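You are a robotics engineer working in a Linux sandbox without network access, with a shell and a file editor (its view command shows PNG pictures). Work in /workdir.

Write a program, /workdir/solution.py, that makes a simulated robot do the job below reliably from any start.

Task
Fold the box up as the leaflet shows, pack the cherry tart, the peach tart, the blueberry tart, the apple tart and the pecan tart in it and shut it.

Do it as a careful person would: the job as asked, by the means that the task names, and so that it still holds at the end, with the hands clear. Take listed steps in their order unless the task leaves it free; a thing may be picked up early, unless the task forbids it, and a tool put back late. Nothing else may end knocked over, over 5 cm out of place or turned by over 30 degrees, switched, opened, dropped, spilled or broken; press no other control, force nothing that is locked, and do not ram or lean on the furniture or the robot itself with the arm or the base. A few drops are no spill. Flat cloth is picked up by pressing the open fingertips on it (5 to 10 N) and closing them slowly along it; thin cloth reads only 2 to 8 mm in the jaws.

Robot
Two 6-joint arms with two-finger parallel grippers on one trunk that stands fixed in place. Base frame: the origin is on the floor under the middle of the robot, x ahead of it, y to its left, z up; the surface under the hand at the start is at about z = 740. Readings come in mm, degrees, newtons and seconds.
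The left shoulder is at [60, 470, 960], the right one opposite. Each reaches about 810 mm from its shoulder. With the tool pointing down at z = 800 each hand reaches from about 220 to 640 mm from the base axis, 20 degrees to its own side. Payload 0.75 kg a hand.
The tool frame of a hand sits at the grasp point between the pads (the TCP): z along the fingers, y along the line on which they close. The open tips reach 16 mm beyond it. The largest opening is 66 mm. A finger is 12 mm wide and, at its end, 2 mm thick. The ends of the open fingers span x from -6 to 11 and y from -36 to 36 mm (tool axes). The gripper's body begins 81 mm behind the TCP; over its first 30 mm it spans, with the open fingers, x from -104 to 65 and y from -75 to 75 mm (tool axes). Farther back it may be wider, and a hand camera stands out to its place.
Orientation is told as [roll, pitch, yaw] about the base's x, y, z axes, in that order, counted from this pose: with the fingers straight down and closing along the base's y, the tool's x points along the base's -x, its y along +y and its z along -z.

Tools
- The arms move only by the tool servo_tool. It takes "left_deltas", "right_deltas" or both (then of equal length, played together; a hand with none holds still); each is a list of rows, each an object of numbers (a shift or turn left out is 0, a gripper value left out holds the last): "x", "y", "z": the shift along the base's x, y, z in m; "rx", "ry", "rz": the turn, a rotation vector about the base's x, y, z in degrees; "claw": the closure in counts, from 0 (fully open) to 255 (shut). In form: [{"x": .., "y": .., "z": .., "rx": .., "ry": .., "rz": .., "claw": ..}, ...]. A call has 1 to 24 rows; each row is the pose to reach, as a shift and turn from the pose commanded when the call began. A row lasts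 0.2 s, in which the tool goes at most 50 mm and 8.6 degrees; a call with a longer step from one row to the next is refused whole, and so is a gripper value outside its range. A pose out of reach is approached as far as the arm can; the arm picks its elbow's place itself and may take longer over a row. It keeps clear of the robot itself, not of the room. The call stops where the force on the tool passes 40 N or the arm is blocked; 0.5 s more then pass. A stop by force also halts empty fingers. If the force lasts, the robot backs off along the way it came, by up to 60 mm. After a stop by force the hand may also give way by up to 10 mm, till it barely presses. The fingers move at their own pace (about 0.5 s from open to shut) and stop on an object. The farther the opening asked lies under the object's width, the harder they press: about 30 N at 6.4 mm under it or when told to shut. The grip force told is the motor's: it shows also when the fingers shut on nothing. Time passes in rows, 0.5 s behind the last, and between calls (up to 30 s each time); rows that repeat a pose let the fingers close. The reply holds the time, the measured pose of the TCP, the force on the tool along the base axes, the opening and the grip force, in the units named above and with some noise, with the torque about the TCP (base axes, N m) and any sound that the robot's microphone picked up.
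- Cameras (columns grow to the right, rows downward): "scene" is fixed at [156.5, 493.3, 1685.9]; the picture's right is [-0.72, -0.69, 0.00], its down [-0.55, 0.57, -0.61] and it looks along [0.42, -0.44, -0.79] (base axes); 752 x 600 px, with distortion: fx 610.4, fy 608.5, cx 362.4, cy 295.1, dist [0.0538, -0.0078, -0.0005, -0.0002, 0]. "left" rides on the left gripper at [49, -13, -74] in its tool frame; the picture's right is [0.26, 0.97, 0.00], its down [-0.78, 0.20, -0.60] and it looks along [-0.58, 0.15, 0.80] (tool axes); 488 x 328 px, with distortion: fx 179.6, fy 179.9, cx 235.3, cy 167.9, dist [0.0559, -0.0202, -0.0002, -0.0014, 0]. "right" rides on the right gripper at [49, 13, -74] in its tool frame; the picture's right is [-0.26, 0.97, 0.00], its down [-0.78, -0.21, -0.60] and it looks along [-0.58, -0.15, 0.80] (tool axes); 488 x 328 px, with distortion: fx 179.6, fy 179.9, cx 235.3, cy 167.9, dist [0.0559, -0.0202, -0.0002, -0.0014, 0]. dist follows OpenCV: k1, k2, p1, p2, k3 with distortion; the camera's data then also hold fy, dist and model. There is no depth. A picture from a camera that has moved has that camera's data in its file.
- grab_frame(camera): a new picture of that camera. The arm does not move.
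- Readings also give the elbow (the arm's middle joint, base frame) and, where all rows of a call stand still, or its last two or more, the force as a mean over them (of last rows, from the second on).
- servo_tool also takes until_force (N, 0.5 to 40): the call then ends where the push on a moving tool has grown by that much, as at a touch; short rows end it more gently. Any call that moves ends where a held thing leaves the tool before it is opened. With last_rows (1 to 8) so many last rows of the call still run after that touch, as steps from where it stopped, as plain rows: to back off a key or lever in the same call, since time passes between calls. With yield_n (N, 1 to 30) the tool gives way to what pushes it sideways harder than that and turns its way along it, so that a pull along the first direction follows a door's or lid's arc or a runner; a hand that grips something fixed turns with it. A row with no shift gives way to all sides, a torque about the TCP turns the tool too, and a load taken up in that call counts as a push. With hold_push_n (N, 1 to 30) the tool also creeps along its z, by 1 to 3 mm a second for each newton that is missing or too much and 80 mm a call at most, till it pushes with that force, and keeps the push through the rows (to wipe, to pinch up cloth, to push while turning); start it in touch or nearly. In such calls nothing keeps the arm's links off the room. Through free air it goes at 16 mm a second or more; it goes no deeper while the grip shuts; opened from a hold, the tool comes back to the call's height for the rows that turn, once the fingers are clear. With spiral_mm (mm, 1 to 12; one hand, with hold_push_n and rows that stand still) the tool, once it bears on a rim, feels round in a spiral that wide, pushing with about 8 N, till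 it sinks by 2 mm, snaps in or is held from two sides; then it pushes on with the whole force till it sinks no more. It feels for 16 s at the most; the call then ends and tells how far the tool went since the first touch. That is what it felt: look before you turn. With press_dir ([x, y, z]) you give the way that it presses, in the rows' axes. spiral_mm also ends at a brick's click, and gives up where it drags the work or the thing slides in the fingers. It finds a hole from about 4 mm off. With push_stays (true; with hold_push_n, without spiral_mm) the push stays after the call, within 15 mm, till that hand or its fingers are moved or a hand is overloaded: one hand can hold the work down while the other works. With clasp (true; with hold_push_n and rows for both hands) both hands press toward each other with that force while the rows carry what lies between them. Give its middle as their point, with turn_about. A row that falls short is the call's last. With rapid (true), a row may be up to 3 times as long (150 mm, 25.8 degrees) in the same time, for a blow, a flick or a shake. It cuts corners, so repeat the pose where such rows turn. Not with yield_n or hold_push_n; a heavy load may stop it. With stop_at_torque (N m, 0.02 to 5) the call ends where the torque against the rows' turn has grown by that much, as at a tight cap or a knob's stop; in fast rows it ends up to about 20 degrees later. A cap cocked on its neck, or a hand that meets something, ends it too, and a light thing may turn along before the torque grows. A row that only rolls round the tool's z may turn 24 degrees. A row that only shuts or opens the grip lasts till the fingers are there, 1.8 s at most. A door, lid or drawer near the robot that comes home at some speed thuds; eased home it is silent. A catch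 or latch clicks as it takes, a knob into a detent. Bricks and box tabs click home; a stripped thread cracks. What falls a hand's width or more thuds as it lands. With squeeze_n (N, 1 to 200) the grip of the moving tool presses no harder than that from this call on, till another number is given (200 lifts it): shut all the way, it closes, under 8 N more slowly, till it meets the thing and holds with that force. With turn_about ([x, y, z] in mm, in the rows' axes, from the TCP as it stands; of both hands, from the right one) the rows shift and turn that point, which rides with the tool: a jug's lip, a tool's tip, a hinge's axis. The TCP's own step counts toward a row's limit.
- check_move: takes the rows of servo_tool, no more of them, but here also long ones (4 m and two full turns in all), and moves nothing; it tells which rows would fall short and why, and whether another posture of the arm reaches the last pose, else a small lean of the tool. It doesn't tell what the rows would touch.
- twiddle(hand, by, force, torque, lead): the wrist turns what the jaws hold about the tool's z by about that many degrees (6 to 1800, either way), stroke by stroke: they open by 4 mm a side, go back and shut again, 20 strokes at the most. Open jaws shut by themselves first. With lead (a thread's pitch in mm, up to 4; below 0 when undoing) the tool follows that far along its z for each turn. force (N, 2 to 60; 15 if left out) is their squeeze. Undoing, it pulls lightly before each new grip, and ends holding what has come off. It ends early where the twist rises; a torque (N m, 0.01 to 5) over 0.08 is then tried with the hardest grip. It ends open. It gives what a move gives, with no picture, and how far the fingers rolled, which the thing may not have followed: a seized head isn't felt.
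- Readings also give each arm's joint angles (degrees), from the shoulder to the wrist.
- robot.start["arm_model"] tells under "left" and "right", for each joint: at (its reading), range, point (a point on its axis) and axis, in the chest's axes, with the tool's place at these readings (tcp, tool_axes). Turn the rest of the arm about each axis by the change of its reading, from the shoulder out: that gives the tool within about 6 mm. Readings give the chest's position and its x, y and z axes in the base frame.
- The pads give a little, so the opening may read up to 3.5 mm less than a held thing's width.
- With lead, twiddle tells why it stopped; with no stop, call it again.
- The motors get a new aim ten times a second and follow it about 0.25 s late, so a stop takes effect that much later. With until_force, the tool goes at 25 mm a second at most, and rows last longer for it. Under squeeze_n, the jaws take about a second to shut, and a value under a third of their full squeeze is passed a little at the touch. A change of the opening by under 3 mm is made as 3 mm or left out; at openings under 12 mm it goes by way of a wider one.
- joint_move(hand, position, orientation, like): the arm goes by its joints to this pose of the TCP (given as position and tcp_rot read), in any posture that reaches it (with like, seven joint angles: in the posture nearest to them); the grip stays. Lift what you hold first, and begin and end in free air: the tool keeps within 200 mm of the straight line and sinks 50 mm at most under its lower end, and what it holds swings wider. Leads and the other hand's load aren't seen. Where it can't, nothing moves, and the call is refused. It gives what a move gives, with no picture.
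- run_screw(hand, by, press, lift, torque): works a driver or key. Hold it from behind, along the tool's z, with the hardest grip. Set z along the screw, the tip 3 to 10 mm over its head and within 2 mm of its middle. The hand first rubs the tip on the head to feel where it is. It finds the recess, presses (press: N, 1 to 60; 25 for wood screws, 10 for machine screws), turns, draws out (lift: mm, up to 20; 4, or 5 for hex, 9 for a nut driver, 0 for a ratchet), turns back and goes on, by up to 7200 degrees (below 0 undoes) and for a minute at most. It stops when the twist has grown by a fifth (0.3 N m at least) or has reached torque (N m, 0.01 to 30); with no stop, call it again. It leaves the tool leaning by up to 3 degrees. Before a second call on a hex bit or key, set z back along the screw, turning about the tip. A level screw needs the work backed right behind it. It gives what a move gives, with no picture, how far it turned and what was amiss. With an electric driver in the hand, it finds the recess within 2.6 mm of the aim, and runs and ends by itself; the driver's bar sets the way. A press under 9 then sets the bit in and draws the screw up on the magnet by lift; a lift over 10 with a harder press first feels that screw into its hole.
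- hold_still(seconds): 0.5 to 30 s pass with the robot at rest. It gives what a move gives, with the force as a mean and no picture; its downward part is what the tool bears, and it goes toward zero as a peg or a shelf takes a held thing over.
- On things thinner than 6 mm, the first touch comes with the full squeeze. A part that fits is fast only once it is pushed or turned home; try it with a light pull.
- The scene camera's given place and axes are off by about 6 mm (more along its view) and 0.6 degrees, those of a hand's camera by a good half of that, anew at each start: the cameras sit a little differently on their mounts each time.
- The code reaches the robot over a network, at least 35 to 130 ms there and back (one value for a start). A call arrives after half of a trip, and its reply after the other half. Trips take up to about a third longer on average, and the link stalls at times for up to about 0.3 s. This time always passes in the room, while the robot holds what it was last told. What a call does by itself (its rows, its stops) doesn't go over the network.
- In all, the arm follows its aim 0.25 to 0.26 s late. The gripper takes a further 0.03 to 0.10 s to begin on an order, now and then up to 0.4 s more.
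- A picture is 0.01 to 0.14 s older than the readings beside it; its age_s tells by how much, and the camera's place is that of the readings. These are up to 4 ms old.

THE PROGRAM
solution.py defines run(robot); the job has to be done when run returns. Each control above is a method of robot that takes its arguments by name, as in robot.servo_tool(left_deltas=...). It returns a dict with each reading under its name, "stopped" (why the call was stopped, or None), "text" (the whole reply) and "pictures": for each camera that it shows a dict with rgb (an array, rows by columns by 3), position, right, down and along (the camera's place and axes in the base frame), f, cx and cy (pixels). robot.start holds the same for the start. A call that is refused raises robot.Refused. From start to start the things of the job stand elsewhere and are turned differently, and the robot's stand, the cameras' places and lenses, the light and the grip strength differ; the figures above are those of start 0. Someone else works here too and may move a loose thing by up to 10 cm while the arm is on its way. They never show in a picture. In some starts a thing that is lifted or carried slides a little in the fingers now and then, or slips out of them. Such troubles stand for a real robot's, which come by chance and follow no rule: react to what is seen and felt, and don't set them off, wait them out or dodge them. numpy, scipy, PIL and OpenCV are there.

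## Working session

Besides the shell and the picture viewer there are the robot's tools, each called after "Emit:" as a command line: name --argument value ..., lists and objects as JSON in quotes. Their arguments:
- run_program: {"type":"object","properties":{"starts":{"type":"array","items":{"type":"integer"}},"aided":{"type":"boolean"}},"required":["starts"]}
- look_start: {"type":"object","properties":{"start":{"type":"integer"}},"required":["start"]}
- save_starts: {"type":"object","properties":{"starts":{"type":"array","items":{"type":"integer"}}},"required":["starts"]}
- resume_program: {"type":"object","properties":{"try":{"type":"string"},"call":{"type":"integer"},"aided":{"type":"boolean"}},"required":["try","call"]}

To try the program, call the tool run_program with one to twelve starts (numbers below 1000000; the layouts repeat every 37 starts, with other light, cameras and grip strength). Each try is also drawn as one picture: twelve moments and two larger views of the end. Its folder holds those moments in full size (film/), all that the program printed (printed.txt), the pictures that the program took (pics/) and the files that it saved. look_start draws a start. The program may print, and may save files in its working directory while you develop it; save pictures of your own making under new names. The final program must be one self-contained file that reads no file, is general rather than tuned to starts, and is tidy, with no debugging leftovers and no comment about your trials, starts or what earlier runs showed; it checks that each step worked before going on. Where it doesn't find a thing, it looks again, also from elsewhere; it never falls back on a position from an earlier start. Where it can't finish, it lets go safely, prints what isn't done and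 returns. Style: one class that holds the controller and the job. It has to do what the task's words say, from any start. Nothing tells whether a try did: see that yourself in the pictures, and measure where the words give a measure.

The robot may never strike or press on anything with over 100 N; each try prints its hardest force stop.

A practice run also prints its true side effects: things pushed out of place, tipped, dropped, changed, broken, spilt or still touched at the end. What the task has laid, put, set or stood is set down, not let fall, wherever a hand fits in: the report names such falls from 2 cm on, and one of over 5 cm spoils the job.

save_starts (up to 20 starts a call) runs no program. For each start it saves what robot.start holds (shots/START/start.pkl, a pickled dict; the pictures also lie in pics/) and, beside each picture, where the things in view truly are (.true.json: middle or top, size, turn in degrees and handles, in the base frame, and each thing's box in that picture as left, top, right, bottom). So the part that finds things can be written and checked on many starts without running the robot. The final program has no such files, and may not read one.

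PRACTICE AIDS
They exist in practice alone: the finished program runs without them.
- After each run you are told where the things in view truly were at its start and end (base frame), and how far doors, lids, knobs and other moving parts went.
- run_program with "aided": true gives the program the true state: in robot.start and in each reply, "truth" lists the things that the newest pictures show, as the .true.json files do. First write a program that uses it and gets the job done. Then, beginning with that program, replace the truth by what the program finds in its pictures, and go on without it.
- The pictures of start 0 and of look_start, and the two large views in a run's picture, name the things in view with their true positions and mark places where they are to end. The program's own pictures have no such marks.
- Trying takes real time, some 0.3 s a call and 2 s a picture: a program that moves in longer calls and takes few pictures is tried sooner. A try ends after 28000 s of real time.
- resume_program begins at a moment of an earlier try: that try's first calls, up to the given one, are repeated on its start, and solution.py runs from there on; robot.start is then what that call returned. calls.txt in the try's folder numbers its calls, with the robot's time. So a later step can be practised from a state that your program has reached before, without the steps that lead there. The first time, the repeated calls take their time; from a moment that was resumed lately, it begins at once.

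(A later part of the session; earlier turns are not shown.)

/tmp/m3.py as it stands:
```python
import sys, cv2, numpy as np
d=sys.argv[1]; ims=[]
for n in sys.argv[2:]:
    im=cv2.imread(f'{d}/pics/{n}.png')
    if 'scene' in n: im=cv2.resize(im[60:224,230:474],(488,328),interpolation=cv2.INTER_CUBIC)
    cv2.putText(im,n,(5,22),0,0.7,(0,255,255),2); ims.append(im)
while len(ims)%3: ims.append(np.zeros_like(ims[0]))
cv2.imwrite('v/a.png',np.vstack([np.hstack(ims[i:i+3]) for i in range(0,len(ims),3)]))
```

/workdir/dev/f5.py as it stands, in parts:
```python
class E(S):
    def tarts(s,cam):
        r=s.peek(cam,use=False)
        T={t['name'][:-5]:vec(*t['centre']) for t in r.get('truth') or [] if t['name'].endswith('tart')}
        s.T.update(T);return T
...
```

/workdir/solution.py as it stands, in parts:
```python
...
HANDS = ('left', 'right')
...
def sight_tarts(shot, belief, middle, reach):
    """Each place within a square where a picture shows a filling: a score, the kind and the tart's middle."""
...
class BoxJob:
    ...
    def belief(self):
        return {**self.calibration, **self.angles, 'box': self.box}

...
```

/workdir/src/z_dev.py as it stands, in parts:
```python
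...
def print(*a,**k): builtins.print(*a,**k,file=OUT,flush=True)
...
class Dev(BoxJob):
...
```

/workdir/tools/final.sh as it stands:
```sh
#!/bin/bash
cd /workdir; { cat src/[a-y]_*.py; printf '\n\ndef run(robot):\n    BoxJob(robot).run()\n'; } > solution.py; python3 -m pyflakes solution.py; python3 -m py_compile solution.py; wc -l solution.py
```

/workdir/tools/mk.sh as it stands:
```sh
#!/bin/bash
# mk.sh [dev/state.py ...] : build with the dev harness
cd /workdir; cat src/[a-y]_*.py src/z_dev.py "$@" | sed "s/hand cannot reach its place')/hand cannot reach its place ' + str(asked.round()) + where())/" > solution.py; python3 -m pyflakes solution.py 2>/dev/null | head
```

```bash
cd /workdir && cat > dev/x9.py <<'E'

_pack=Dev.pack;_spot=Dev.spot_tarts;LOST=['blueberry','pecan']
def _p(s,name):
    if name in LOST: LOST.remove(name);print('   forget',name,s.tarts.pop(name,None))
    _pack(s,name)
def _s(s,shots):
    _spot(s,shots)
    for n,p in s.tarts.items():
        S=[max([x[0] for x in sight_tarts(sh,s.belief(),p,30) if np.linalg.norm(x[2]-p)<25],default=0) for sh in shots if sh.camera in(HANDS[int(p[1]<0)],'scene')]
        print('   SPOT',n,p[:2].round(),*['%.2f'%x for x in S])
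Dev.pack=_p;Dev.spot_tarts=_s
E
tools/mk.sh dev/x9.py; python3 -m py_compile solution.py
```

```text
(no output)
```

Emit:
run_program --starts '[777285,772,770,328870]'

```text
start 777285: the program ran to its end; ended at 1346 s after 790 calls; force stops 0; side effects: none; picture: runs/081_start777285/film.png
truly, at the start (base frame, mm): box middle [389.0, 61.0, 741.0], turned -174.0 degrees; cherry tart middle [336.0, -574.0, 760.0], turned -61.0 degrees; box inside top [389.0, 59.0, 743.0], turned -174.0 degrees; peach tart middle [417.0, -535.0, 760.0], turned -21.0 degrees; blueberry tart middle [494.0, -488.0, 760.0], turned 19.0 degrees; apple tart middle [534.0, 333.0, 760.0], turned 38.0 degrees; pecan tart middle [626.0, 350.0, 760.0], turned 78.0 degrees; box right lid wing middle [311.0, -189.0, 741.0], turned to 0.0 degrees (shut 90.0, open 0.0); box right side middle [274.0, 48.0, 741.0], turned to 0.0 degrees (shut 90.0, open 0.0); box lid flap middle [428.0, -284.0, 741.0], turned to 0.0 degrees (shut 90.0, open 0.0); box front wall middle [375.0, 181.0, 741.0], turned to -0.0 degrees (shut 90.0, open 0.0); box lid middle [416.0, -174.0, 741.0], turned to 0.0 degrees (shut 90.0, open 0.0); box right front ear middle [260.0, 170.0, 741.0], turned to -0.0 degrees (shut 90.0, open 0.0); box wall top middle [372.0, 208.0, 741.0], turned to -0.0 degrees (shut 90.0, open 0.0); box back wall middle [403.0, -59.0, 741.0], turned to -0.0 degrees (shut 90.0, open 0.0); box left side middle [504.0, 74.0, 741.0], turned to 0.0 degrees (shut 90.0, open 0.0)
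truly, at the end (base frame, mm): box middle [412.0, 22.0, 741.0], turned 180.0 degrees; box inside top [412.0, 21.0, 743.0], turned 180.0 degrees; box wall top middle [412.0, 116.0, 790.0], turned to 84.3 degrees (shut 90.0, open 0.0); cooling board middle [580.0, 342.0, 745.0], turned -82.0 degrees; box front wall middle [412.0, 119.0, 766.0], turned to 89.4 degrees (shut 90.0, open 0.0); box inner wall middle [412.0, 112.0, 767.0], turned to 94.8 degrees (shut 90.0, open 0.0); box lid flap middle [412.0, 107.0, 767.0], turned to 86.3 degrees (shut 90.0, open 0.0); cooling board middle [415.0, -532.0, 745.0], turned -61.0 degrees; box back wall middle [412.0, -75.0, 766.0], turned to 87.4 degrees (shut 90.0, open 0.0); box lid middle [412.0, 15.0, 788.0], turned to 93.4 degrees (shut 90.0, open 0.0); box right lid wing middle [327.0, 18.0, 769.0], turned to 95.7 degrees (shut 90.0, open 0.0); box right side middle [321.0, 22.0, 766.0], turned to 90.1 degrees (shut 90.0, open 0.0); box left side middle [504.0, 22.0, 766.0], turned to 90.0 degrees (shut 90.0, open 0.0)
truly, parts that move: box right lid wing turns from 90 (shut) to 0 (open) degrees: 0 at the start, 0 to 160.9 on the way, 95.7 at the end; box right side turns from 90 (shut) to 0 (open) degrees: 0 at the start, 0 to 151.9 on the way, 90.1 at the end; box lid flap turns from 90 (shut) to 0 (open) degrees: 0 at the start, -6.8 to 113 on the way, 86.3 at the end; box front wall turns from 90 (shut) to 0 (open) degrees: -0 at the start, -2 to 90.5 on the way, 89.4 at the end; box lid turns from 90 (shut) to 0 (open) degrees: 0 at the start, -3.8 to 93.4 on the way, 93.4 at the end; box right front ear turns from 90 (shut) to 0 (open) degrees: -0 at the start, -49.8 to 149.3 on the way, 89.6 at the end; box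 wall top turns from 90 (shut) to 0 (open) degrees: -0 at the start, -0 to 97.7 on the way, 84.3 at the end; box back wall turns from 90 (shut) to 0 (open) degrees: -0 at the start, -0.3 to 90.5 on the way, 87.4 at the end

start 772: the program ran to its end; ended at 1298 s after 791 calls; force stops 0; side effects: none; picture: runs/081_start772/film.png
truly, at the start (base frame, mm): box middle [330.0, 70.0, 741.0], turned 159.0 degrees; cherry tart middle [516.0, -312.0, 760.0], turned -78.0 degrees; box inside top [329.0, 68.0, 743.0], turned 159.0 degrees; peach tart middle [605.0, -298.0, 760.0], turned -38.0 degrees; blueberry tart middle [692.0, -275.0, 760.0], turned 2.0 degrees; apple tart middle [424.0, 415.0, 760.0], turned -170.0 degrees; pecan tart middle [335.0, 444.0, 760.0], turned -130.0 degrees; box left lid wing middle [341.0, -192.0, 741.0], turned to 0.0 degrees (shut 90.0, open 0.0); box left back ear middle [394.0, -84.0, 741.0], turned to 0.0 degrees (shut 90.0, open 0.0); box lid middle [244.0, -150.0, 741.0], turned to -0.0 degrees (shut 90.0, open 0.0); box back wall middle [286.0, -43.0, 741.0], turned to -0.0 degrees (shut 90.0, open 0.0); box lid flap middle [204.0, -254.0, 741.0], turned to 0.0 degrees (shut 90.0, open 0.0); box left side middle [438.0, 28.0, 741.0], turned to 0.0 degrees (shut 90.0, open 0.0); box right side middle [222.0, 112.0, 741.0], turned to 0.0 degrees (shut 90.0, open 0.0); cooling board middle [604.0, -295.0, 745.0], turned -78.0 degrees; box right front ear middle [267.0, 226.0, 741.0], turned to -0.0 degrees (shut 90.0, open 0.0)
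truly, at the end (base frame, mm): box wall top middle [400.0, 168.0, 790.0], turned to 87.0 degrees (shut 90.0, open 0.0); cooling board middle [379.0, 430.0, 745.0], turned 70.0 degrees; box front wall middle [400.0, 171.0, 766.0], turned to 89.4 degrees (shut 90.0, open 0.0); box inner wall middle [400.0, 164.0, 766.0], turned to 92.1 degrees (shut 90.0, open 0.0); box lid flap middle [400.0, 160.0, 768.0], turned to 86.5 degrees (shut 90.0, open 0.0); cooling board middle [604.0, -294.0, 745.0], turned -78.0 degrees; box lid middle [402.0, 67.0, 788.0], turned to 93.2 degrees (shut 90.0, open 0.0); box right lid wing middle [317.0, 69.0, 770.0], turned to 96.7 degrees (shut 90.0, open 0.0); box right side middle [310.0, 73.0, 766.0], turned to 89.3 degrees (shut 90.0, open 0.0); box left lid wing middle [489.0, 71.0, 770.0], turned to 89.6 degrees (shut 90.0, open 0.0); box left side middle [493.0, 75.0, 766.0], turned to 89.5 degrees (shut 90.0, open 0.0); box back wall middle [403.0, -23.0, 766.0], turned to 87.4 degrees (shut 90.0, open 0.0); leaflet middle [759.0, 208.0, 873.0], turned -87.0 degrees
truly, parts that move: box left lid wing turns from 90 (shut) to 0 (open) degrees: 0 at the start, -0.2 to 156.4 on the way, 89.6 at the end; box left back ear turns from 90 (shut) to 0 (open) degrees: 0 at the start, -42.2 to 151.6 on the way, 90 at the end; box lid turns from 90 (shut) to 0 (open) degrees: -0 at the start, -3.7 to 93.2 on the way, 93.2 at the end; box back wall turns from 90 (shut) to 0 (open) degrees: -0 at the start, -0.4 to 90.5 on the way, 87.4 at the end; box lid flap turns from 90 (shut) to 0 (open) degrees: 0 at the start, -6.3 to 114.7 on the way, 86.5 at the end; box left side turns from 90 (shut) to 0 (open) degrees: 0 at the start, 0 to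 150.1 on the way, 89.5 at the end; box right side turns from 90 (shut) to 0 (open) degrees: 0 at the start, 0 to 149.3 on the way, 89.3 at the end; box right front ear turns from 90 (shut) to 0 (open) degrees: -0 at the start, -40.1 to 146.3 on the way, 89.6 at the end

start 770: the program ran to its end; ended at 1265 s after 774 calls; force stops 0; side effects: none; picture: runs/081_start770/film.png
truly, at the start (base frame, mm): box middle [389.0, -100.0, 741.0], turned 0.0 degrees; cherry tart middle [343.0, -477.0, 760.0], turned -97.0 degrees; box inside top [389.0, -98.0, 743.0], turned 0.0 degrees; peach tart middle [432.0, -493.0, 760.0], turned -57.0 degrees; blueberry tart middle [522.0, -500.0, 760.0], turned -17.0 degrees; apple tart middle [404.0, 372.0, 760.0], turned -136.0 degrees; pecan tart middle [314.0, 345.0, 760.0], turned -96.0 degrees; box back wall middle [390.0, 21.0, 741.0], turned to -0.0 degrees (shut 90.0, open 0.0); box left back ear middle [274.0, 21.0, 741.0], turned to 0.0 degrees (shut 90.0, open 0.0); box lid middle [390.0, 137.0, 741.0], turned to 0.0 degrees (shut 90.0, open 0.0); box left lid wing middle [285.0, 141.0, 741.0], turned to 0.0 degrees (shut 90.0, open 0.0); box left side middle [273.0, -99.0, 741.0], turned to 0.0 degrees (shut 90.0, open 0.0); cooling board middle [432.0, -490.0, 745.0], turned -97.0 degrees; box inner wall middle [388.0, -275.0, 741.0], turned to 0.0 degrees (shut 90.0, open 0.0); box right back ear middle [505.0, 20.0, 741.0], turned to 0.0 degrees (shut 90.0, open 0.0); box wall top middle [388.0, -248.0, 741.0], turned to -0.0 degrees (shut 90.0, open 0.0)
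truly, at the end (base frame, mm): box middle [397.0, -43.0, 741.0], turned -1.0 degrees; cherry tart middle [395.0, -41.0, 753.0], turned -35.0 degrees; box inside top [397.0, -41.0, 743.0], turned -1.0 degrees; peach tart middle [355.0, -90.0, 753.0], turned 37.0 degrees; blueberry tart middle [434.0, -88.0, 753.0], turned 77.0 degrees; apple tart middle [357.0, 6.0, 753.0], turned 149.0 degrees; pecan tart middle [436.0, 5.0, 753.0], turned -100.0 degrees; cooling board middle [359.0, 359.0, 745.0], turned 104.0 degrees; box wall top middle [396.0, -137.0, 790.0], turned to 85.6 degrees (shut 90.0, open 0.0); box front wall middle [396.0, -140.0, 766.0], turned to 89.4 degrees (shut 90.0, open 0.0); box inner wall middle [396.0, -133.0, 766.0], turned to 93.6 degrees (shut 90.0, open 0.0); box lid flap middle [396.0, -128.0, 767.0], turned to 86.4 degrees (shut 90.0, open 0.0); cooling board middle [432.0, -490.0, 745.0], turned -97.0 degrees; box right front ear middle [458.0, -137.0, 766.0], turned to 89.6 degrees (shut 90.0, open 0.0); box lid middle [397.0, -36.0, 788.0], turned to 93.3 degrees (shut 90.0, open 0.0); box back wall middle [398.0, 55.0, 766.0], turned to 87.4 degrees (shut 90.0, open 0.0)
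truly, parts that move: box back wall turns from 90 (shut) to 0 (open) degrees: -0 at the start, -0.3 to 90.5 on the way, 87.4 at the end; box left back ear turns from 90 (shut) to 0 (open) degrees: 0 at the start, -47.2 to 149.1 on the way, 86.7 at the end; box lid turns from 90 (shut) to 0 (open) degrees: 0 at the start, -3.1 to 93.3 on the way, 93.3 at the end; box left lid wing turns from 90 (shut) to 0 (open) degrees: 0 at the start, 0 to 160.4 on the way, 91.4 at the end; box left side turns from 90 (shut) to 0 (open) degrees: 0 at the start, 0 to 151.3 on the way, 89.6 at the end; box inner wall turns from 90 (shut) to 0 (open) degrees: 0 at the start, 0 to 110.3 on the way, 93.6 at the end; box right back ear turns from 90 (shut) to 0 (open) degrees: 0 at the start, -57.1 to 152.5 on the way, 89.4 at the end; box wall top turns from 90 (shut) to 0 (open) degrees: -0 at the start, -0 to 97.4 on the way, 85.6 at the end

start 328870: the program ran to its end; ended at 1329 s after 795 calls; force stops 0; side effects: none; picture: runs/081_start328870/film.png
truly, at the start (base frame, mm): box middle [428.0, 88.0, 741.0], turned 176.0 degrees; box inside top [428.0, 86.0, 743.0], turned 176.0 degrees; peach tart middle [621.0, -419.0, 760.0], turned 43.0 degrees; blueberry tart middle [612.0, -329.0, 760.0], turned 83.0 degrees; apple tart middle [390.0, 518.0, 760.0], turned -90.0 degrees; pecan tart middle [347.0, 434.0, 760.0], turned -50.0 degrees; box lid middle [411.0, -148.0, 741.0], turned to 0.0 degrees (shut 90.0, open 0.0); box right lid wing middle [305.0, -143.0, 741.0], turned to 0.0 degrees (shut 90.0, open 0.0); box back wall middle [419.0, -32.0, 741.0], turned to -0.0 degrees (shut 90.0, open 0.0); box lid flap middle [403.0, -258.0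, 741.0], turned to 0.0 degrees (shut 90.0, open 0.0); box left lid wing middle [516.0, -159.0, 741.0], turned to 0.0 degrees (shut 90.0, open 0.0); box right back ear middle [304.0, -23.0, 741.0], turned to 0.0 degrees (shut 90.0, open 0.0); box right side middle [313.0, 97.0, 741.0], turned to 0.0 degrees (shut 90.0, open 0.0); box left back ear middle [535.0, -40.0, 741.0], turned to 0.0 degrees (shut 90.0, open 0.0); box right front ear middle [322.0, 219.0, 741.0], turned to -0.0 degrees (shut 90.0, open 0.0); box front wall middle [437.0, 208.0, 741.0], turned to -0.0 degrees (shut 90.0, open 0.0)
truly, at the end (base frame, mm): box inside top [404.0, 16.0, 743.0], turned 179.0 degrees; cooling board middle [368.0, 476.0, 745.0], turned 150.0 degrees; box wall top middle [405.0, 111.0, 790.0], turned to 84.5 degrees (shut 90.0, open 0.0); box front wall middle [405.0, 115.0, 766.0], turned to 89.4 degrees (shut 90.0, open 0.0); box inner wall middle [405.0, 107.0, 767.0], turned to 94.6 degrees (shut 90.0, open 0.0); box lid flap middle [405.0, 103.0, 766.0], turned to 86.0 degrees (shut 90.0, open 0.0); box back wall middle [402.0, -80.0, 766.0], turned to 87.5 degrees (shut 90.0, open 0.0); cooling board middle [618.0, -419.0, 745.0], turned 3.0 degrees; box lid middle [404.0, 11.0, 788.0], turned to 93.7 degrees (shut 90.0, open 0.0); leaflet middle [714.0, 178.0, 873.0], turned -85.0 degrees; box right side middle [312.0, 19.0, 766.0], turned to 89.7 degrees (shut 90.0, open 0.0); box right lid wing middle [318.0, 14.0, 769.0], turned to 93.5 degrees (shut 90.0, open 0.0); box left side middle [495.0, 17.0, 766.0], turned to 90.1 degrees (shut 90.0, open 0.0); box left lid wing middle [491.0, 12.0, 769.0], turned to 89.2 degrees (shut 90.0, open 0.0)
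truly, parts that move: box lid turns from 90 (shut) to 0 (open) degrees: 0 at the start, -4.7 to 93.7 on the way, 93.7 at the end; box right lid wing turns from 90 (shut) to 0 (open) degrees: 0 at the start, 0 to 163 on the way, 93.5 at the end; box back wall turns from 90 (shut) to 0 (open) degrees: -0 at the start, -0.3 to 90.5 on the way, 87.5 at the end; box lid flap turns from 90 (shut) to 0 (open) degrees: 0 at the start, -3.2 to 122.4 on the way, 86 at the end; box left lid wing turns from 90 (shut) to 0 (open) degrees: 0 at the start, 0 to 152.4 on the way, 89.2 at the end; box right back ear turns from 90 (shut) to 0 (open) degrees: 0 at the start, -50.4 to 150.9 on the way, 87.7 at the end; box right side turns from 90 (shut) to 0 (open) degrees: 0 at the start, 0 to 152.2 on the way, 89.7 at the end; box left back ear turns from 90 (shut) to 0 (open) degrees: 0 at the start, -51.5 to 152.2 on the way, 89.4 at the end
```

```bash
cd /workdir; for d in runs/081_*; do echo "== $d"; grep -E "SPOT|forget|Trying|Not done|EXC|FAIL|EXPECT|in box|out of reach" $d/out.txt; done; python3 /tmp/m3.py runs/081_start777285 $(ls runs/081_start777285/pics/*_left.png | xargs -n1 basename | sort -n | sed -n '2,6p' | sed 's/.png//')
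```

```text
== runs/081_start328870
   SPOT cherry [ 620. -507.] 0.00 1.81 1.81 1.84 1.76 0.00
   SPOT blueberry [ 610. -326.] 0.00 1.79 0.00 1.74 0.00 1.27
   SPOT pecan [342. 434.] 1.74 1.70 1.73 0.00 0.00 1.61
   SPOT peach [ 621. -416.] 0.00 1.68 0.00 1.60 0.00 0.00
   SPOT apple [384. 519.] 1.46 0.00 1.66 0.00 1.61 1.48
[328 r fold_ear] 0.58 FAIL was(0 0 0) BE-=87
   in box [ 3.5 -4.8] None
   in box [-37.3  47.3] None
   forget blueberry [ 610.3 -325.9  760. ]
   in box False None
   SPOT blueberry [ 610. -327.] 1.81 0.00 0.00 0.00 1.76 0.00 1.73 0.00 1.24
   SPOT pecan [342. 435.] 1.60 0.00 0.00 1.78 1.70 1.71 0.00 0.00 1.61
   SPOT apple [383. 519.] 0.00 0.00 0.00 1.54 1.52 1.61 0.00 0.00 1.43
   in box [42.7 47.8] None
   in box [-36.7 -49.6] None
   forget pecan [341.6 434.8 760. ]
   in box False None
   SPOT pecan [341. 435.] 1.66 0.00 0.00 1.79 1.72 1.71 0.00 0.00 1.62
   in box [ 39.9 -50.9] None
== runs/081_start770
   SPOT cherry [ 345. -480.] 1.88 1.89 1.85 0.00 0.00 0.00
   SPOT peach [ 434. -495.] 1.64 0.00 1.83 0.00 1.83 0.00
   SPOT blueberry [ 524. -503.] 1.65 1.40 1.84 1.82 1.80 0.00
   SPOT pecan [320. 342.] 1.76 1.73 0.00 0.00 0.00 1.56
   SPOT apple [411. 369.] 1.63 1.59 1.67 0.00 0.00 1.24
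   in box [-1.6  2.3] None
   in box [-41.9 -47.5] None
   forget blueberry [ 524.1 -502.7  760. ]
   in box False None
   SPOT blueberry [ 525. -504.] 1.85 0.00 0.00 1.63 1.42 1.82 1.83 1.79 0.00
   SPOT pecan [321. 343.] 0.00 1.56 1.59 1.74 1.73 0.00 0.00 0.00 1.56
   SPOT apple [411. 369.] 0.00 0.00 1.32 1.60 1.54 1.67 0.00 0.00 1.38
   in box [ 38.3 -46.6] None
   in box [-42.2  49.4] None
   forget pecan [320.7 342.6 760. ]
   in box False None
   SPOT pecan [321. 343.] 0.00 1.59 1.62 1.76 1.71 0.00 0.00 0.00 1.57
   in box [37.2 49.2] None
== runs/081_start772
   SPOT cherry [ 517. -309.] 0.00 1.88 0.00 1.66 1.84 1.35
   SPOT blueberry [ 696. -273.] 0.00 1.81 0.00 1.74 0.00 1.26
   SPOT pecan [335. 444.] 1.75 1.61 0.00 0.00 0.00 1.57
   SPOT peach [ 611. -291.] 0.00 1.60 0.00 1.57 1.72 0.00
   SPOT apple [426. 415.] 1.55 1.57 1.62 1.51 0.00 1.48
   in box [2.2 2.5] None
   in box [-36.7  51.3] None
   forget blueberry [ 696.1 -272.5  760. ]
   in box False None
   SPOT blueberry [ 696. -272.] 1.76 0.00 0.00 0.00 1.81 0.00 1.74 0.00 1.39
   SPOT pecan [335. 444.] 1.52 0.00 1.74 1.75 1.62 0.00 0.00 0.00 1.47
   SPOT apple [426. 414.] 1.25 0.00 0.00 1.55 1.57 1.59 1.54 1.36 1.44
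   in box [43.3 54.7] None
   in box [-37.9 -47.9] None
   forget pecan [335.2 444.1 760. ]
   in box False None
   SPOT pecan [335. 444.] 1.54 0.00 1.73 1.75 1.63 0.00 0.00 0.00 1.51
   in box [ 41.3 -49.3] None
== runs/081_start777285
   SPOT cherry [ 328. -571.] 1.88 1.84 1.83 1.63 0.00 1.81
   SPOT blueberry [ 486. -484.] 1.74 1.78 1.82 1.79 1.83 1.72
   SPOT peach [ 408. -531.] 1.80 0.00 1.82 0.00 1.74 1.73
   SPOT pecan [617. 351.] 0.00 1.72 0.00 1.66 1.05 0.00
   SPOT apple [524. 333.] 0.00 1.70 0.00 1.63 1.55 0.00
[472 r take] 0.60 FAIL was(0 0 0) back=31 lid=-0
   in box [2.2 0.8] None
   in box [-35.5  48.8] None
   forget blueberry [ 485.9 -484.4  760. ]
   in box False None
   SPOT blueberry [ 486. -484.] 1.80 0.00 0.00 1.76 1.43 1.31 1.79 1.84 1.73
   SPOT pecan [617. 351.] 1.78 0.00 0.00 0.00 1.70 0.00 1.61 1.06 0.00
   SPOT apple [524. 333.] 1.70 0.00 1.66 0.00 1.72 0.00 1.64 1.66 0.00
   in box [40.5 49.6] None
   in box [-37.8 -52.4] None
   forget pecan [617.1 351.1 760. ]
   in box False None
   SPOT pecan [617. 352.] 1.78 0.00 0.00 0.00 1.71 0.00 1.65 1.08 0.00
   in box [ 39.8 -50.4] None
```

View /workdir/v/a.png

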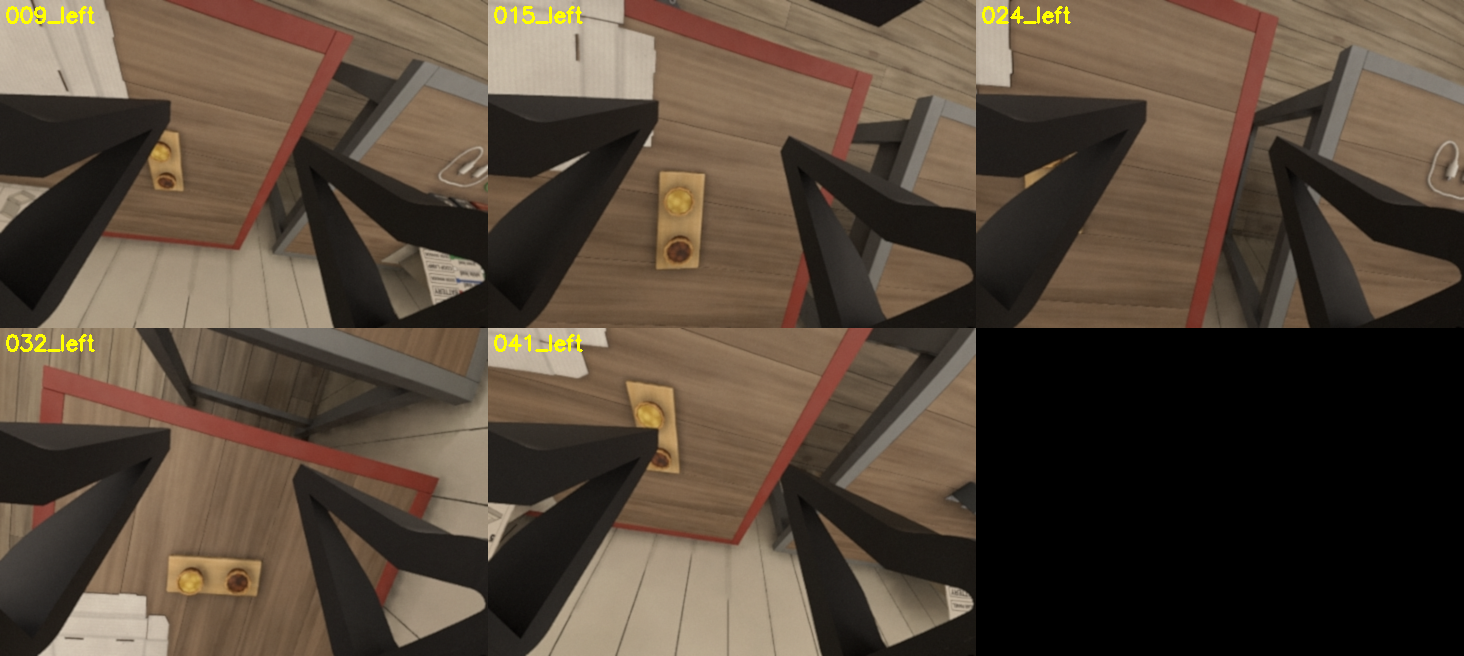

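```bash
cd /workdir && tools/final.sh 2>/dev/null; cp solution.py old/final_v2.py; diff old/final_v1.py solution.py | grep -c '^[<>]'; awk 'length>120' solution.py | wc -l; grep -nE "open\(|pickle|imwrite|np\.save|truth|debug|TODO|Dev|LOST" solution.py | wc -l; grep -c '^class ' solution.py; python3 -c "print([n%37 for n in (55526,99914,144332,192402,270103,962031,366315,458804,521709,629008,732617,862123)])"
```

```text
1631 solution.py
13
0
0
1
[26, 14, 32, 2, 3, 31, 15, 4, 9, 8, 17, 23]
```

Emit:
run_program --starts '[55526,99914,144332,192402,270103,366315,458804,521709,629008,732617,862123,962031]'

```text
start 55526: the simulator could not run this start; take another

start 99914: the simulator could not run this start; take another

start 144332: the simulator could not run this start; take another

start 192402: the simulator could not run this start; take another

start 270103: the program ran to its end; ended at 1929 s after 915 calls; force stops 0; side effects: none; picture: runs/082_start270103/film.png
truly, at the start (base frame, mm): box middle [401.0, 148.0, 741.0], turned 143.0 degrees; cherry tart middle [445.0, -520.0, 760.0], turned 2.0 degrees; box inside top [400.0, 147.0, 743.0], turned 143.0 degrees; peach tart middle [447.0, -430.0, 760.0], turned 42.0 degrees; blueberry tart middle [440.0, -340.0, 760.0], turned 82.0 degrees; apple tart middle [683.0, 447.0, 760.0], turned -128.0 degrees; pecan tart middle [598.0, 407.0, 760.0], turned -88.0 degrees; box left lid wing middle [342.0, -107.0, 741.0], turned to 0.0 degrees (shut 90.0, open 0.0); box lid middle [259.0, -41.0, 741.0], turned to -0.0 degrees (shut 90.0, open 0.0); box lid flap middle [193.0, -130.0, 741.0], turned to 0.0 degrees (shut 90.0, open 0.0); box left back ear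 middle [421.0, -17.0, 741.0], turned to 0.0 degrees (shut 90.0, open 0.0); box back wall middle [328.0, 51.0, 741.0], turned to -0.0 degrees (shut 90.0, open 0.0); box right side middle [308.0, 217.0, 741.0], turned to 0.0 degrees (shut 90.0, open 0.0); box right back ear middle [236.0, 121.0, 741.0], turned to 0.0 degrees (shut 90.0, open 0.0); box right lid wing middle [172.0, 20.0, 741.0], turned to 0.0 degrees (shut 90.0, open 0.0); box left side middle [493.0, 79.0, 741.0], turned to 0.0 degrees (shut 90.0, open 0.0)
truly, at the end (base frame, mm): box middle [407.0, 42.0, 741.0], turned -179.0 degrees; box inside top [407.0, 41.0, 743.0], turned -179.0 degrees; cooling board middle [444.0, -430.0, 745.0], turned 2.0 degrees; box wall top middle [405.0, 136.0, 790.0], turned to 87.8 degrees (shut 90.0, open 0.0); box front wall middle [405.0, 139.0, 766.0], turned to 89.4 degrees (shut 90.0, open 0.0); box lid flap middle [405.0, 128.0, 767.0], turned to 86.2 degrees (shut 90.0, open 0.0); box back wall middle [408.0, -55.0, 766.0], turned to 87.5 degrees (shut 90.0, open 0.0); box lid middle [407.0, 35.0, 788.0], turned to 93.5 degrees (shut 90.0, open 0.0); cooling board middle [641.0, 427.0, 745.0], turned 112.0 degrees; box right lid wing middle [322.0, 37.0, 769.0], turned to 96.0 degrees (shut 90.0, open 0.0); box right side middle [315.0, 41.0, 766.0], turned to 89.7 degrees (shut 90.0, open 0.0); box left side middle [498.0, 44.0, 766.0], turned to 90.1 degrees (shut 90.0, open 0.0)
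truly, parts that move: box left lid wing turns from 90 (shut) to 0 (open) degrees: 0 at the start, 0 to 152.4 on the way, 90.1 at the end; box lid turns from 90 (shut) to 0 (open) degrees: -0 at the start, -0.1 to 93.5 on the way, 93.5 at the end; box lid flap turns from 90 (shut) to 0 (open) degrees: 0 at the start, -5.2 to 107.1 on the way, 86.2 at the end; box left back ear turns from 90 (shut) to 0 (open) degrees: 0 at the start, -58.9 to 150.6 on the way, 89.4 at the end; box back wall turns from 90 (shut) to 0 (open) degrees: -0 at the start, -0.2 to 90.5 on the way, 87.5 at the end; box right side turns from 90 (shut) to 0 (open) degrees: 0 at the start, 0 to 148.9 on the way, 89.7 at the end; box right back ear turns from 90 (shut) to 0 (open) degrees: 0 at the start, -37.6 to 145.8 on the way, 89.4 at the end; box right lid wing turns from 90 (shut) to 0 (open) degrees: 0 at the start, 0 to 161.1 on the way, 96 at the end
Trying to find the blank: the pictures of the blank do not agree.
Trying to find the blank: the pictures of the blank do not agree.
Trying to find the blank: the pictures of the blank do not agree.

start 366315: the program ran to its end; ended at 1394 s after 672 calls; force stops 0; side effects: none; picture: runs/082_start366315/film.png
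truly, at the start (base frame, mm): box middle [430.0, 179.0, 741.0], turned 178.0 degrees; cherry tart middle [499.0, -377.0, 760.0], turned 67.0 degrees; box inside top [430.0, 177.0, 743.0], turned 178.0 degrees; peach tart middle [418.0, -337.0, 760.0], turned 107.0 degrees; blueberry tart middle [333.0, -306.0, 760.0], turned 147.0 degrees; apple tart middle [433.0, 583.0, 760.0], turned -87.0 degrees; pecan tart middle [393.0, 498.0, 760.0], turned -47.0 degrees; box front wall middle [434.0, 300.0, 741.0], turned to -0.0 degrees (shut 90.0, open 0.0); box right front ear middle [318.0, 304.0, 741.0], turned to -0.0 degrees (shut 90.0, open 0.0); box wall top middle [434.0, 327.0, 741.0], turned to -0.0 degrees (shut 90.0, open 0.0); box inner wall middle [435.0, 354.0, 741.0], turned to 0.0 degrees (shut 90.0, open 0.0); box right side middle [315.0, 182.0, 741.0], turned to 0.0 degrees (shut 90.0, open 0.0); box left front ear middle [549.0, 298.0, 741.0], turned to -0.0 degrees (shut 90.0, open 0.0); box left side middle [546.0, 176.0, 741.0], turned to 0.0 degrees (shut 90.0, open 0.0); box right lid wing middle [318.0, -58.0, 741.0], turned to 0.0 degrees (shut 90.0, open 0.0); box right back ear middle [312.0, 62.0, 741.0], turned to 0.0 degrees (shut 90.0, open 0.0)
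truly, at the end (base frame, mm): box wall top middle [397.0, 180.0, 790.0], turned to 88.6 degrees (shut 90.0, open 0.0); cooling board middle [417.0, -340.0, 745.0], turned 67.0 degrees; box front wall middle [397.0, 183.0, 766.0], turned to 89.4 degrees (shut 90.0, open 0.0); box lid flap middle [397.0, 172.0, 763.0], turned to 85.2 degrees (shut 90.0, open 0.0); cooling board middle [413.0, 541.0, 745.0], turned 153.0 degrees; box lid middle [398.0, 79.0, 786.0], turned to 94.5 degrees (shut 90.0, open 0.0); box right side middle [307.0, 85.0, 766.0], turned to 89.6 degrees (shut 90.0, open 0.0); box right lid wing middle [313.0, 81.0, 767.0], turned to 95.0 degrees (shut 90.0, open 0.0); box left side middle [490.0, 88.0, 766.0], turned to 90.2 degrees (shut 90.0, open 0.0); box back wall middle [400.0, -11.0, 766.0], turned to 87.5 degrees (shut 90.0, open 0.0)
truly, parts that move: box front wall turns from 90 (shut) to 0 (open) degrees: -0 at the start, -0.8 to 90.7 on the way, 89.4 at the end; box right front ear turns from 90 (shut) to 0 (open) degrees: -0 at the start, -29.8 to 145.7 on the way, 89.6 at the end; box wall top turns from 90 (shut) to 0 (open) degrees: -0 at the start, -0.1 to 97.2 on the way, 88.6 at the end; box inner wall turns from 90 (shut) to 0 (open) degrees: 0 at the start, 0 to 110 on the way, 90.6 at the end; box right side turns from 90 (shut) to 0 (open) degrees: 0 at the start, 0 to 146.8 on the way, 89.6 at the end; box left front ear turns from 90 (shut) to 0 (open) degrees: -0 at the start, -54.1 to 152.1 on the way, 89.6 at the end; box left side turns from 90 (shut) to 0 (open) degrees: 0 at the start, 0 to 153.4 on the way, 90.2 at the end; box right lid wing turns from 90 (shut) to 0 (open) degrees: 0 at the start, 0 to 159.4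 on the way, 95 at the end

start 458804: the program did not end by itself; ended at 93 s after 68 calls; force stops 0; side effects: none; picture: runs/082_start458804/film.png
truly, at the start (base frame, mm): box middle [361.0, -12.0, 741.0], turned -10.0 degrees; cherry tart middle [308.0, -324.0, 760.0], turned -79.0 degrees; box inside top [361.0, -10.0, 743.0], turned -10.0 degrees; peach tart middle [397.0, -311.0, 760.0], turned -39.0 degrees; blueberry tart middle [484.0, -289.0, 760.0], turned 1.0 degrees; apple tart middle [308.0, 472.0, 760.0], turned 84.0 degrees; pecan tart middle [359.0, 551.0, 760.0], turned 124.0 degrees; box lid middle [401.0, 221.0, 741.0], turned to 0.0 degrees (shut 90.0, open 0.0); box left lid wing middle [297.0, 242.0, 741.0], turned to 0.0 degrees (shut 90.0, open 0.0); box back wall middle [381.0, 107.0, 741.0], turned to -0.0 degrees (shut 90.0, open 0.0); box left back ear middle [267.0, 126.0, 741.0], turned to 0.0 degrees (shut 90.0, open 0.0); box right lid wing middle [505.0, 207.0, 741.0], turned to 0.0 degrees (shut 90.0, open 0.0); box lid flap middle [419.0, 331.0, 741.0], turned to 0.0 degrees (shut 90.0, open 0.0); box right back ear middle [495.0, 88.0, 741.0], turned to 0.0 degrees (shut 90.0, open 0.0); box left front ear middle [227.0, -113.0, 741.0], turned to -0.0 degrees (shut 90.0, open 0.0); box front wall middle [341.0, -131.0, 741.0], turned to -0.0 degrees (shut 90.0, open 0.0)
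truly, at the end (base frame, mm): box middle [361.0, -12.0, 741.0], turned -10.0 degrees; cherry tart middle [308.0, -324.0, 760.0], turned -79.0 degrees; box inside top [361.0, -10.0, 743.0], turned -10.0 degrees; peach tart middle [397.0, -311.0, 760.0], turned -39.0 degrees; blueberry tart middle [484.0, -289.0, 760.0], turned 1.0 degrees; apple tart middle [308.0, 472.0, 760.0], turned 84.0 degrees; pecan tart middle [359.0, 551.0, 760.0], turned 124.0 degrees; box lid middle [401.0, 221.0, 741.0], turned to 0.0 degrees (shut 90.0, open 0.0); box inner wall middle [332.0, -184.0, 741.0], turned to 0.0 degrees (shut 90.0, open 0.0); box right front ear middle [455.0, -152.0, 741.0], turned to -0.0 degrees (shut 90.0, open 0.0); box wall top middle [336.0, -158.0, 741.0], turned to -0.0 degrees (shut 90.0, open 0.0); box front wall middle [341.0, -131.0, 741.0], turned to -0.0 degrees (shut 90.0, open 0.0); box back wall middle [381.0, 107.0, 741.0], turned to -0.0 degrees (shut 90.0, open 0.0); cooling board middle [396.0, -308.0, 745.0], turned -79.0 degrees; box right lid wing middle [505.0, 207.0, 741.0], turned to 0.0 degrees (shut 90.0, open 0.0); box left lid wing middle [297.0, 242.0, 741.0], turned to 0.0 degrees (shut 90.0, open 0.0)
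truly, parts that move: box lid turns from 90 (shut) to 0 (open) degrees: 0 at the start, 0 to 0 on the way, 0 at the end; box left lid wing turns from 90 (shut) to 0 (open) degrees: 0 at the start, 0 to 0 on the way, 0 at the end; box back wall turns from 90 (shut) to 0 (open) degrees: -0 at the start, -0 to -0 on the way, -0 at the end; box left back ear turns from 90 (shut) to 0 (open) degrees: 0 at the start, 0 to 0 on the way, 0 at the end; box right lid wing turns from 90 (shut) to 0 (open) degrees: 0 at the start, 0 to 0 on the way, 0 at the end; box lid flap turns from 90 (shut) to 0 (open) degrees: 0 at the start, 0 to 0 on the way, 0 at the end; box right back ear turns from 90 (shut) to 0 (open) degrees: 0 at the start, 0 to 0 on the way, 0 at the end; box left front ear turns from 90 (shut) to 0 (open) degrees: -0 at the start, -0 to -0 on the way, -0 at the end

start 521709: the program ran to its end; ended at 1418 s after 693 calls; force stops 0; side effects: none; picture: runs/082_start521709/film.png
truly, at the start (base frame, mm): box middle [414.0, -105.0, 741.0], turned 15.0 degrees; cherry tart middle [547.0, -506.0, 760.0], turned -44.0 degrees; box inside top [414.0, -103.0, 743.0], turned 15.0 degrees; peach tart middle [614.0, -445.0, 760.0], turned -4.0 degrees; blueberry tart middle [674.0, -378.0, 760.0], turned 36.0 degrees; apple tart middle [378.0, 399.0, 760.0], turned 37.0 degrees; pecan tart middle [471.0, 414.0, 760.0], turned 77.0 degrees; box lid middle [355.0, 124.0, 741.0], turned to 0.0 degrees (shut 90.0, open 0.0); box back wall middle [384.0, 12.0, 741.0], turned to -0.0 degrees (shut 90.0, open 0.0); box left lid wing middle [252.0, 100.0, 741.0], turned to 0.0 degrees (shut 90.0, open 0.0); box left back ear middle [272.0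, -18.0, 741.0], turned to 0.0 degrees (shut 90.0, open 0.0); box right lid wing middle [457.0, 153.0, 741.0], turned to 0.0 degrees (shut 90.0, open 0.0); box right back ear middle [496.0, 40.0, 741.0], turned to 0.0 degrees (shut 90.0, open 0.0); box lid flap middle [327.0, 231.0, 741.0], turned to 0.0 degrees (shut 90.0, open 0.0); box inner wall middle [458.0, -274.0, 741.0], turned to 0.0 degrees (shut 90.0, open 0.0); box wall top middle [452.0, -248.0, 741.0], turned to -0.0 degrees (shut 90.0, open 0.0)
truly, at the end (base frame, mm): box middle [408.0, -20.0, 741.0], turned -1.0 degrees; cherry tart middle [410.0, -24.0, 753.0], turned 51.0 degrees; box inside top [408.0, -19.0, 743.0], turned -1.0 degrees; blueberry tart middle [446.0, -70.0, 753.0], turned 117.0 degrees; apple tart middle [368.0, 29.0, 753.0], turned -40.0 degrees; pecan tart middle [446.0, 26.0, 753.0], turned -8.0 degrees; box wall top middle [407.0, -114.0, 790.0], turned to 85.5 degrees (shut 90.0, open 0.0); box front wall middle [407.0, -117.0, 766.0], turned to 89.4 degrees (shut 90.0, open 0.0); box inner wall middle [407.0, -110.0, 766.0], turned to 93.6 degrees (shut 90.0, open 0.0); box lid flap middle [407.0, -106.0, 766.0], turned to 86.1 degrees (shut 90.0, open 0.0); box right front ear middle [470.0, -115.0, 766.0], turned to 89.6 degrees (shut 90.0, open 0.0); box back wall middle [410.0, 77.0, 766.0], turned to 87.4 degrees (shut 90.0, open 0.0); box left back ear middle [345.0, 74.0, 765.0], turned to 89.4 degrees (shut 90.0, open 0.0); box right back ear middle [474.0, 72.0, 766.0], turned to 89.4 degrees (shut 90.0, open 0.0); cooling board middle [612.0, -443.0, 745.0], turned -44.0 degrees; box lid middle [408.0, -13.0, 788.0], turned to 93.7 degrees (shut 90.0, open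 0.0)
truly, parts that move: box lid turns from 90 (shut) to 0 (open) degrees: 0 at the start, -2.7 to 93.7 on the way, 93.7 at the end; box back wall turns from 90 (shut) to 0 (open) degrees: -0 at the start, -0.4 to 90.5 on the way, 87.4 at the end; box left lid wing turns from 90 (shut) to 0 (open) degrees: 0 at the start, 0 to 160.1 on the way, 91.2 at the end; box left back ear turns from 90 (shut) to 0 (open) degrees: 0 at the start, -48.1 to 147.6 on the way, 89.4 at the end; box right lid wing turns from 90 (shut) to 0 (open) degrees: 0 at the start, 0 to 156.4 on the way, 92.7 at the end; box right back ear turns from 90 (shut) to 0 (open) degrees: 0 at the start, -43.1 to 150.9 on the way, 89.4 at the end; box lid flap turns from 90 (shut) to 0 (open) degrees: 0 at the start, -2.4 to 115.1 on the way, 86.1 at the end; box inner wall turns from 90 (shut) to 0 (open) degrees: 0 at the start, 0 to 109.8 on the way, 93.6 at the end

start 629008: the simulator could not run this start; take another

start 732617: the simulator could not run this start; take another

start 862123: the simulator could not run this start; take another

start 962031: the program ran to its end; ended at 1264 s after 722 calls; force stops 0; side effects: none; picture: runs/082_start962031/film.png
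truly, at the start (base frame, mm): box middle [408.0, 91.0, 741.0], turned 152.0 degrees; cherry tart middle [437.0, -537.0, 760.0], turned -21.0 degrees; box inside top [408.0, 89.0, 743.0], turned 152.0 degrees; peach tart middle [474.0, -454.0, 760.0], turned 19.0 degrees; blueberry tart middle [503.0, -369.0, 760.0], turned 59.0 degrees; apple tart middle [486.0, 376.0, 760.0], turned 82.0 degrees; pecan tart middle [541.0, 453.0, 760.0], turned 122.0 degrees; box right side middle [306.0, 145.0, 741.0], turned to 0.0 degrees (shut 90.0, open 0.0); box left lid wing middle [389.0, -170.0, 741.0], turned to 0.0 degrees (shut 90.0, open 0.0); box right back ear middle [250.0, 39.0, 741.0], turned to 0.0 degrees (shut 90.0, open 0.0); box back wall middle [352.0, -16.0, 741.0], turned to -0.0 degrees (shut 90.0, open 0.0); box lid flap middle [245.0, -216.0, 741.0], turned to 0.0 degrees (shut 90.0, open 0.0); box lid middle [298.0, -118.0, 741.0], turned to 0.0 degrees (shut 90.0, open 0.0); box right front ear middle [364.0, 253.0, 741.0], turned to -0.0 degrees (shut 90.0, open 0.0); box front wall middle [465.0, 198.0, 741.0], turned to -0.0 degrees (shut 90.0, open 0.0); box wall top middle [478.0, 222.0, 741.0], turned to -0.0 degrees (shut 90.0, open 0.0)
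truly, at the end (base frame, mm): box inside top [409.0, 19.0, 743.0], turned 180.0 degrees; cooling board middle [514.0, 414.0, 745.0], turned -38.0 degrees; cooling board middle [471.0, -453.0, 745.0], turned -21.0 degrees; box wall top middle [409.0, 115.0, 790.0], turned to 83.1 degrees (shut 90.0, open 0.0); box front wall middle [409.0, 118.0, 766.0], turned to 89.4 degrees (shut 90.0, open 0.0); box inner wall middle [409.0, 111.0, 767.0], turned to 96.0 degrees (shut 90.0, open 0.0); box lid flap middle [409.0, 106.0, 768.0], turned to 86.5 degrees (shut 90.0, open 0.0); box back wall middle [409.0, -76.0, 766.0], turned to 87.4 degrees (shut 90.0, open 0.0); box lid middle [409.0, 14.0, 789.0], turned to 93.1 degrees (shut 90.0, open 0.0); box right lid wing middle [323.0, 17.0, 770.0], turned to 93.8 degrees (shut 90.0, open 0.0); box right side middle [317.0, 21.0, 766.0], turned to 89.7 degrees (shut 90.0, open 0.0); box left side middle [501.0, 21.0, 766.0], turned to 89.9 degrees (shut 90.0, open 0.0)
truly, parts that move: box right side turns from 90 (shut) to 0 (open) degrees: 0 at the start, 0 to 147.4 on the way, 89.7 at the end; box left lid wing turns from 90 (shut) to 0 (open) degrees: 0 at the start, 0 to 161 on the way, 96 at the end; box right back ear turns from 90 (shut) to 0 (open) degrees: 0 at the start, -31 to 148.3 on the way, 89.4 at the end; box back wall turns from 90 (shut) to 0 (open) degrees: -0 at the start, -0.6 to 90.5 on the way, 87.4 at the end; box lid flap turns from 90 (shut) to 0 (open) degrees: 0 at the start, -7.2 to 114.5 on the way, 86.5 at the end; box lid turns from 90 (shut) to 0 (open) degrees: 0 at the start, -4 to 93.1 on the way, 93.1 at the end; box right front ear turns from 90 (shut) to 0 (open) degrees: -0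 at the start, -32.3 to 147.3 on the way, 89.6 at the end; box front wall turns from 90 (shut) to 0 (open) degrees: -0 at the start, -2 to 90.6 on the way, 89.4 at the end
```

```bash
cd /workdir; cmp solution.py old/final_v2.py && echo unchanged; free -m; nproc; df -h /workdir /tmp | cat; cat /sys/fs/cgroup/memory.max /sys/fs/cgroup/memory.peak /sys/fs/cgroup/memory.events 2>/dev/null; du -sh runs; ls runs | grep 082; ls -la runs/082_start458804; cat runs/082_start458804/printed.txt; tail -5 runs/082_start458804/calls.txt; ps aux --sort=-rss | head -8 | cut -c1-200; dmesg 2>/dev/null | tail
```

```text
unchanged
               total        used        free      shared  buff/cache   available
Mem:            3984         272        3763          13         145        3712
Swap:              0           0           0
2
Filesystem      Size  Used Avail Use% Mounted on
/dev/vda        252G  8.3G   73G  11% /
/dev/vda        252G  8.3G   73G  11% /
6.8G	runs
082_start144332
082_start192402
082_start270103
082_start366315
082_start458804
082_start521709
082_start55526
082_start629008
082_start732617
082_start862123
082_start962031
082_start99914
total 1416
drwxr-xr-x   4 agent agent    4096 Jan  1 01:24 .
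drwxr-xr-x 171 agent agent    4096 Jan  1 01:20 ..
-rw-r--r--   1 agent agent    1413 Jan  1  1970 calls.txt
drwxr-xr-x   2 agent agent    4096 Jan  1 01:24 film
-rw-r--r--   1 agent agent 1343415 Jan  1  1970 film.png
drwxr-xr-x   2 agent agent    4096 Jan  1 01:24 pics
-rw-r--r--   1 agent agent       0 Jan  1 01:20 printed.txt
-rw-r--r--   1 agent agent   82256 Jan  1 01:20 solution.py
64 91.1 s servo_tool
65 92.2 s hold_still
66 92.2 s grab_frame
67 92.4 s grab_frame
68 92.5 s grab_frame
USER       PID %CPU %MEM    VSZ   RSS TTY      STAT START   TIME COMMAND
root         1  0.4  0.3  67548 14860 ?        S<Ll  2026   7:28 /process_api --firecracker-init --addr 0.0.0.0:2024 --max-ws-buffer-size 32768 --block-local-connections --log-vsock-port 5002 --contro
agent    28927  0.0  0.1   7112  4236 ?        R    02:31   0:00 ps aux --sort=-rss
agent    28929  0.0  0.0   7696  3448 ?        S    02:31   0:00 cut -c1-200
agent    28911  0.0  0.0   6112  3344 ?        S    02:31   0:00 bash /dev/fd/3
agent      448  0.0  0.0   6112  3320 ?        Ss    2026   0:01 bash /dev/fd/3
agent    28928  0.0  0.0   7696  3216 ?        S    02:31   0:00 head -8
```

```bash
cd /workdir && for d in runs/078_start824 runs/080_start3700 runs/081_start770 runs/082_start366315 runs/082_start521709 runs/082_start962031 runs/082_start270103; do echo "$d: $(awk 'NR>1{g=$2-p; if (g>9 && $4!="hold_still") printf "%s(+%.0f) ", $1, g} {p=$2}' $d/calls.txt | cut -c1-420)"; done
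```

```text
runs/078_start824: 51(+13) 
runs/080_start3700: 50(+12) 
runs/081_start770: 70(+15) 
runs/082_start366315: 69(+14) 78(+32) 
runs/082_start521709: 69(+15) 76(+18) 77(+30) 78(+31) 
runs/082_start962031: 69(+15) 80(+10) 86(+12) 90(+19) 550(+13) 561(+9) 
runs/082_start270103: 69(+12) 88(+21) 89(+22) 90(+32) 92(+21) 93(+30) 141(+12) 213(+11) 285(+15) 
```

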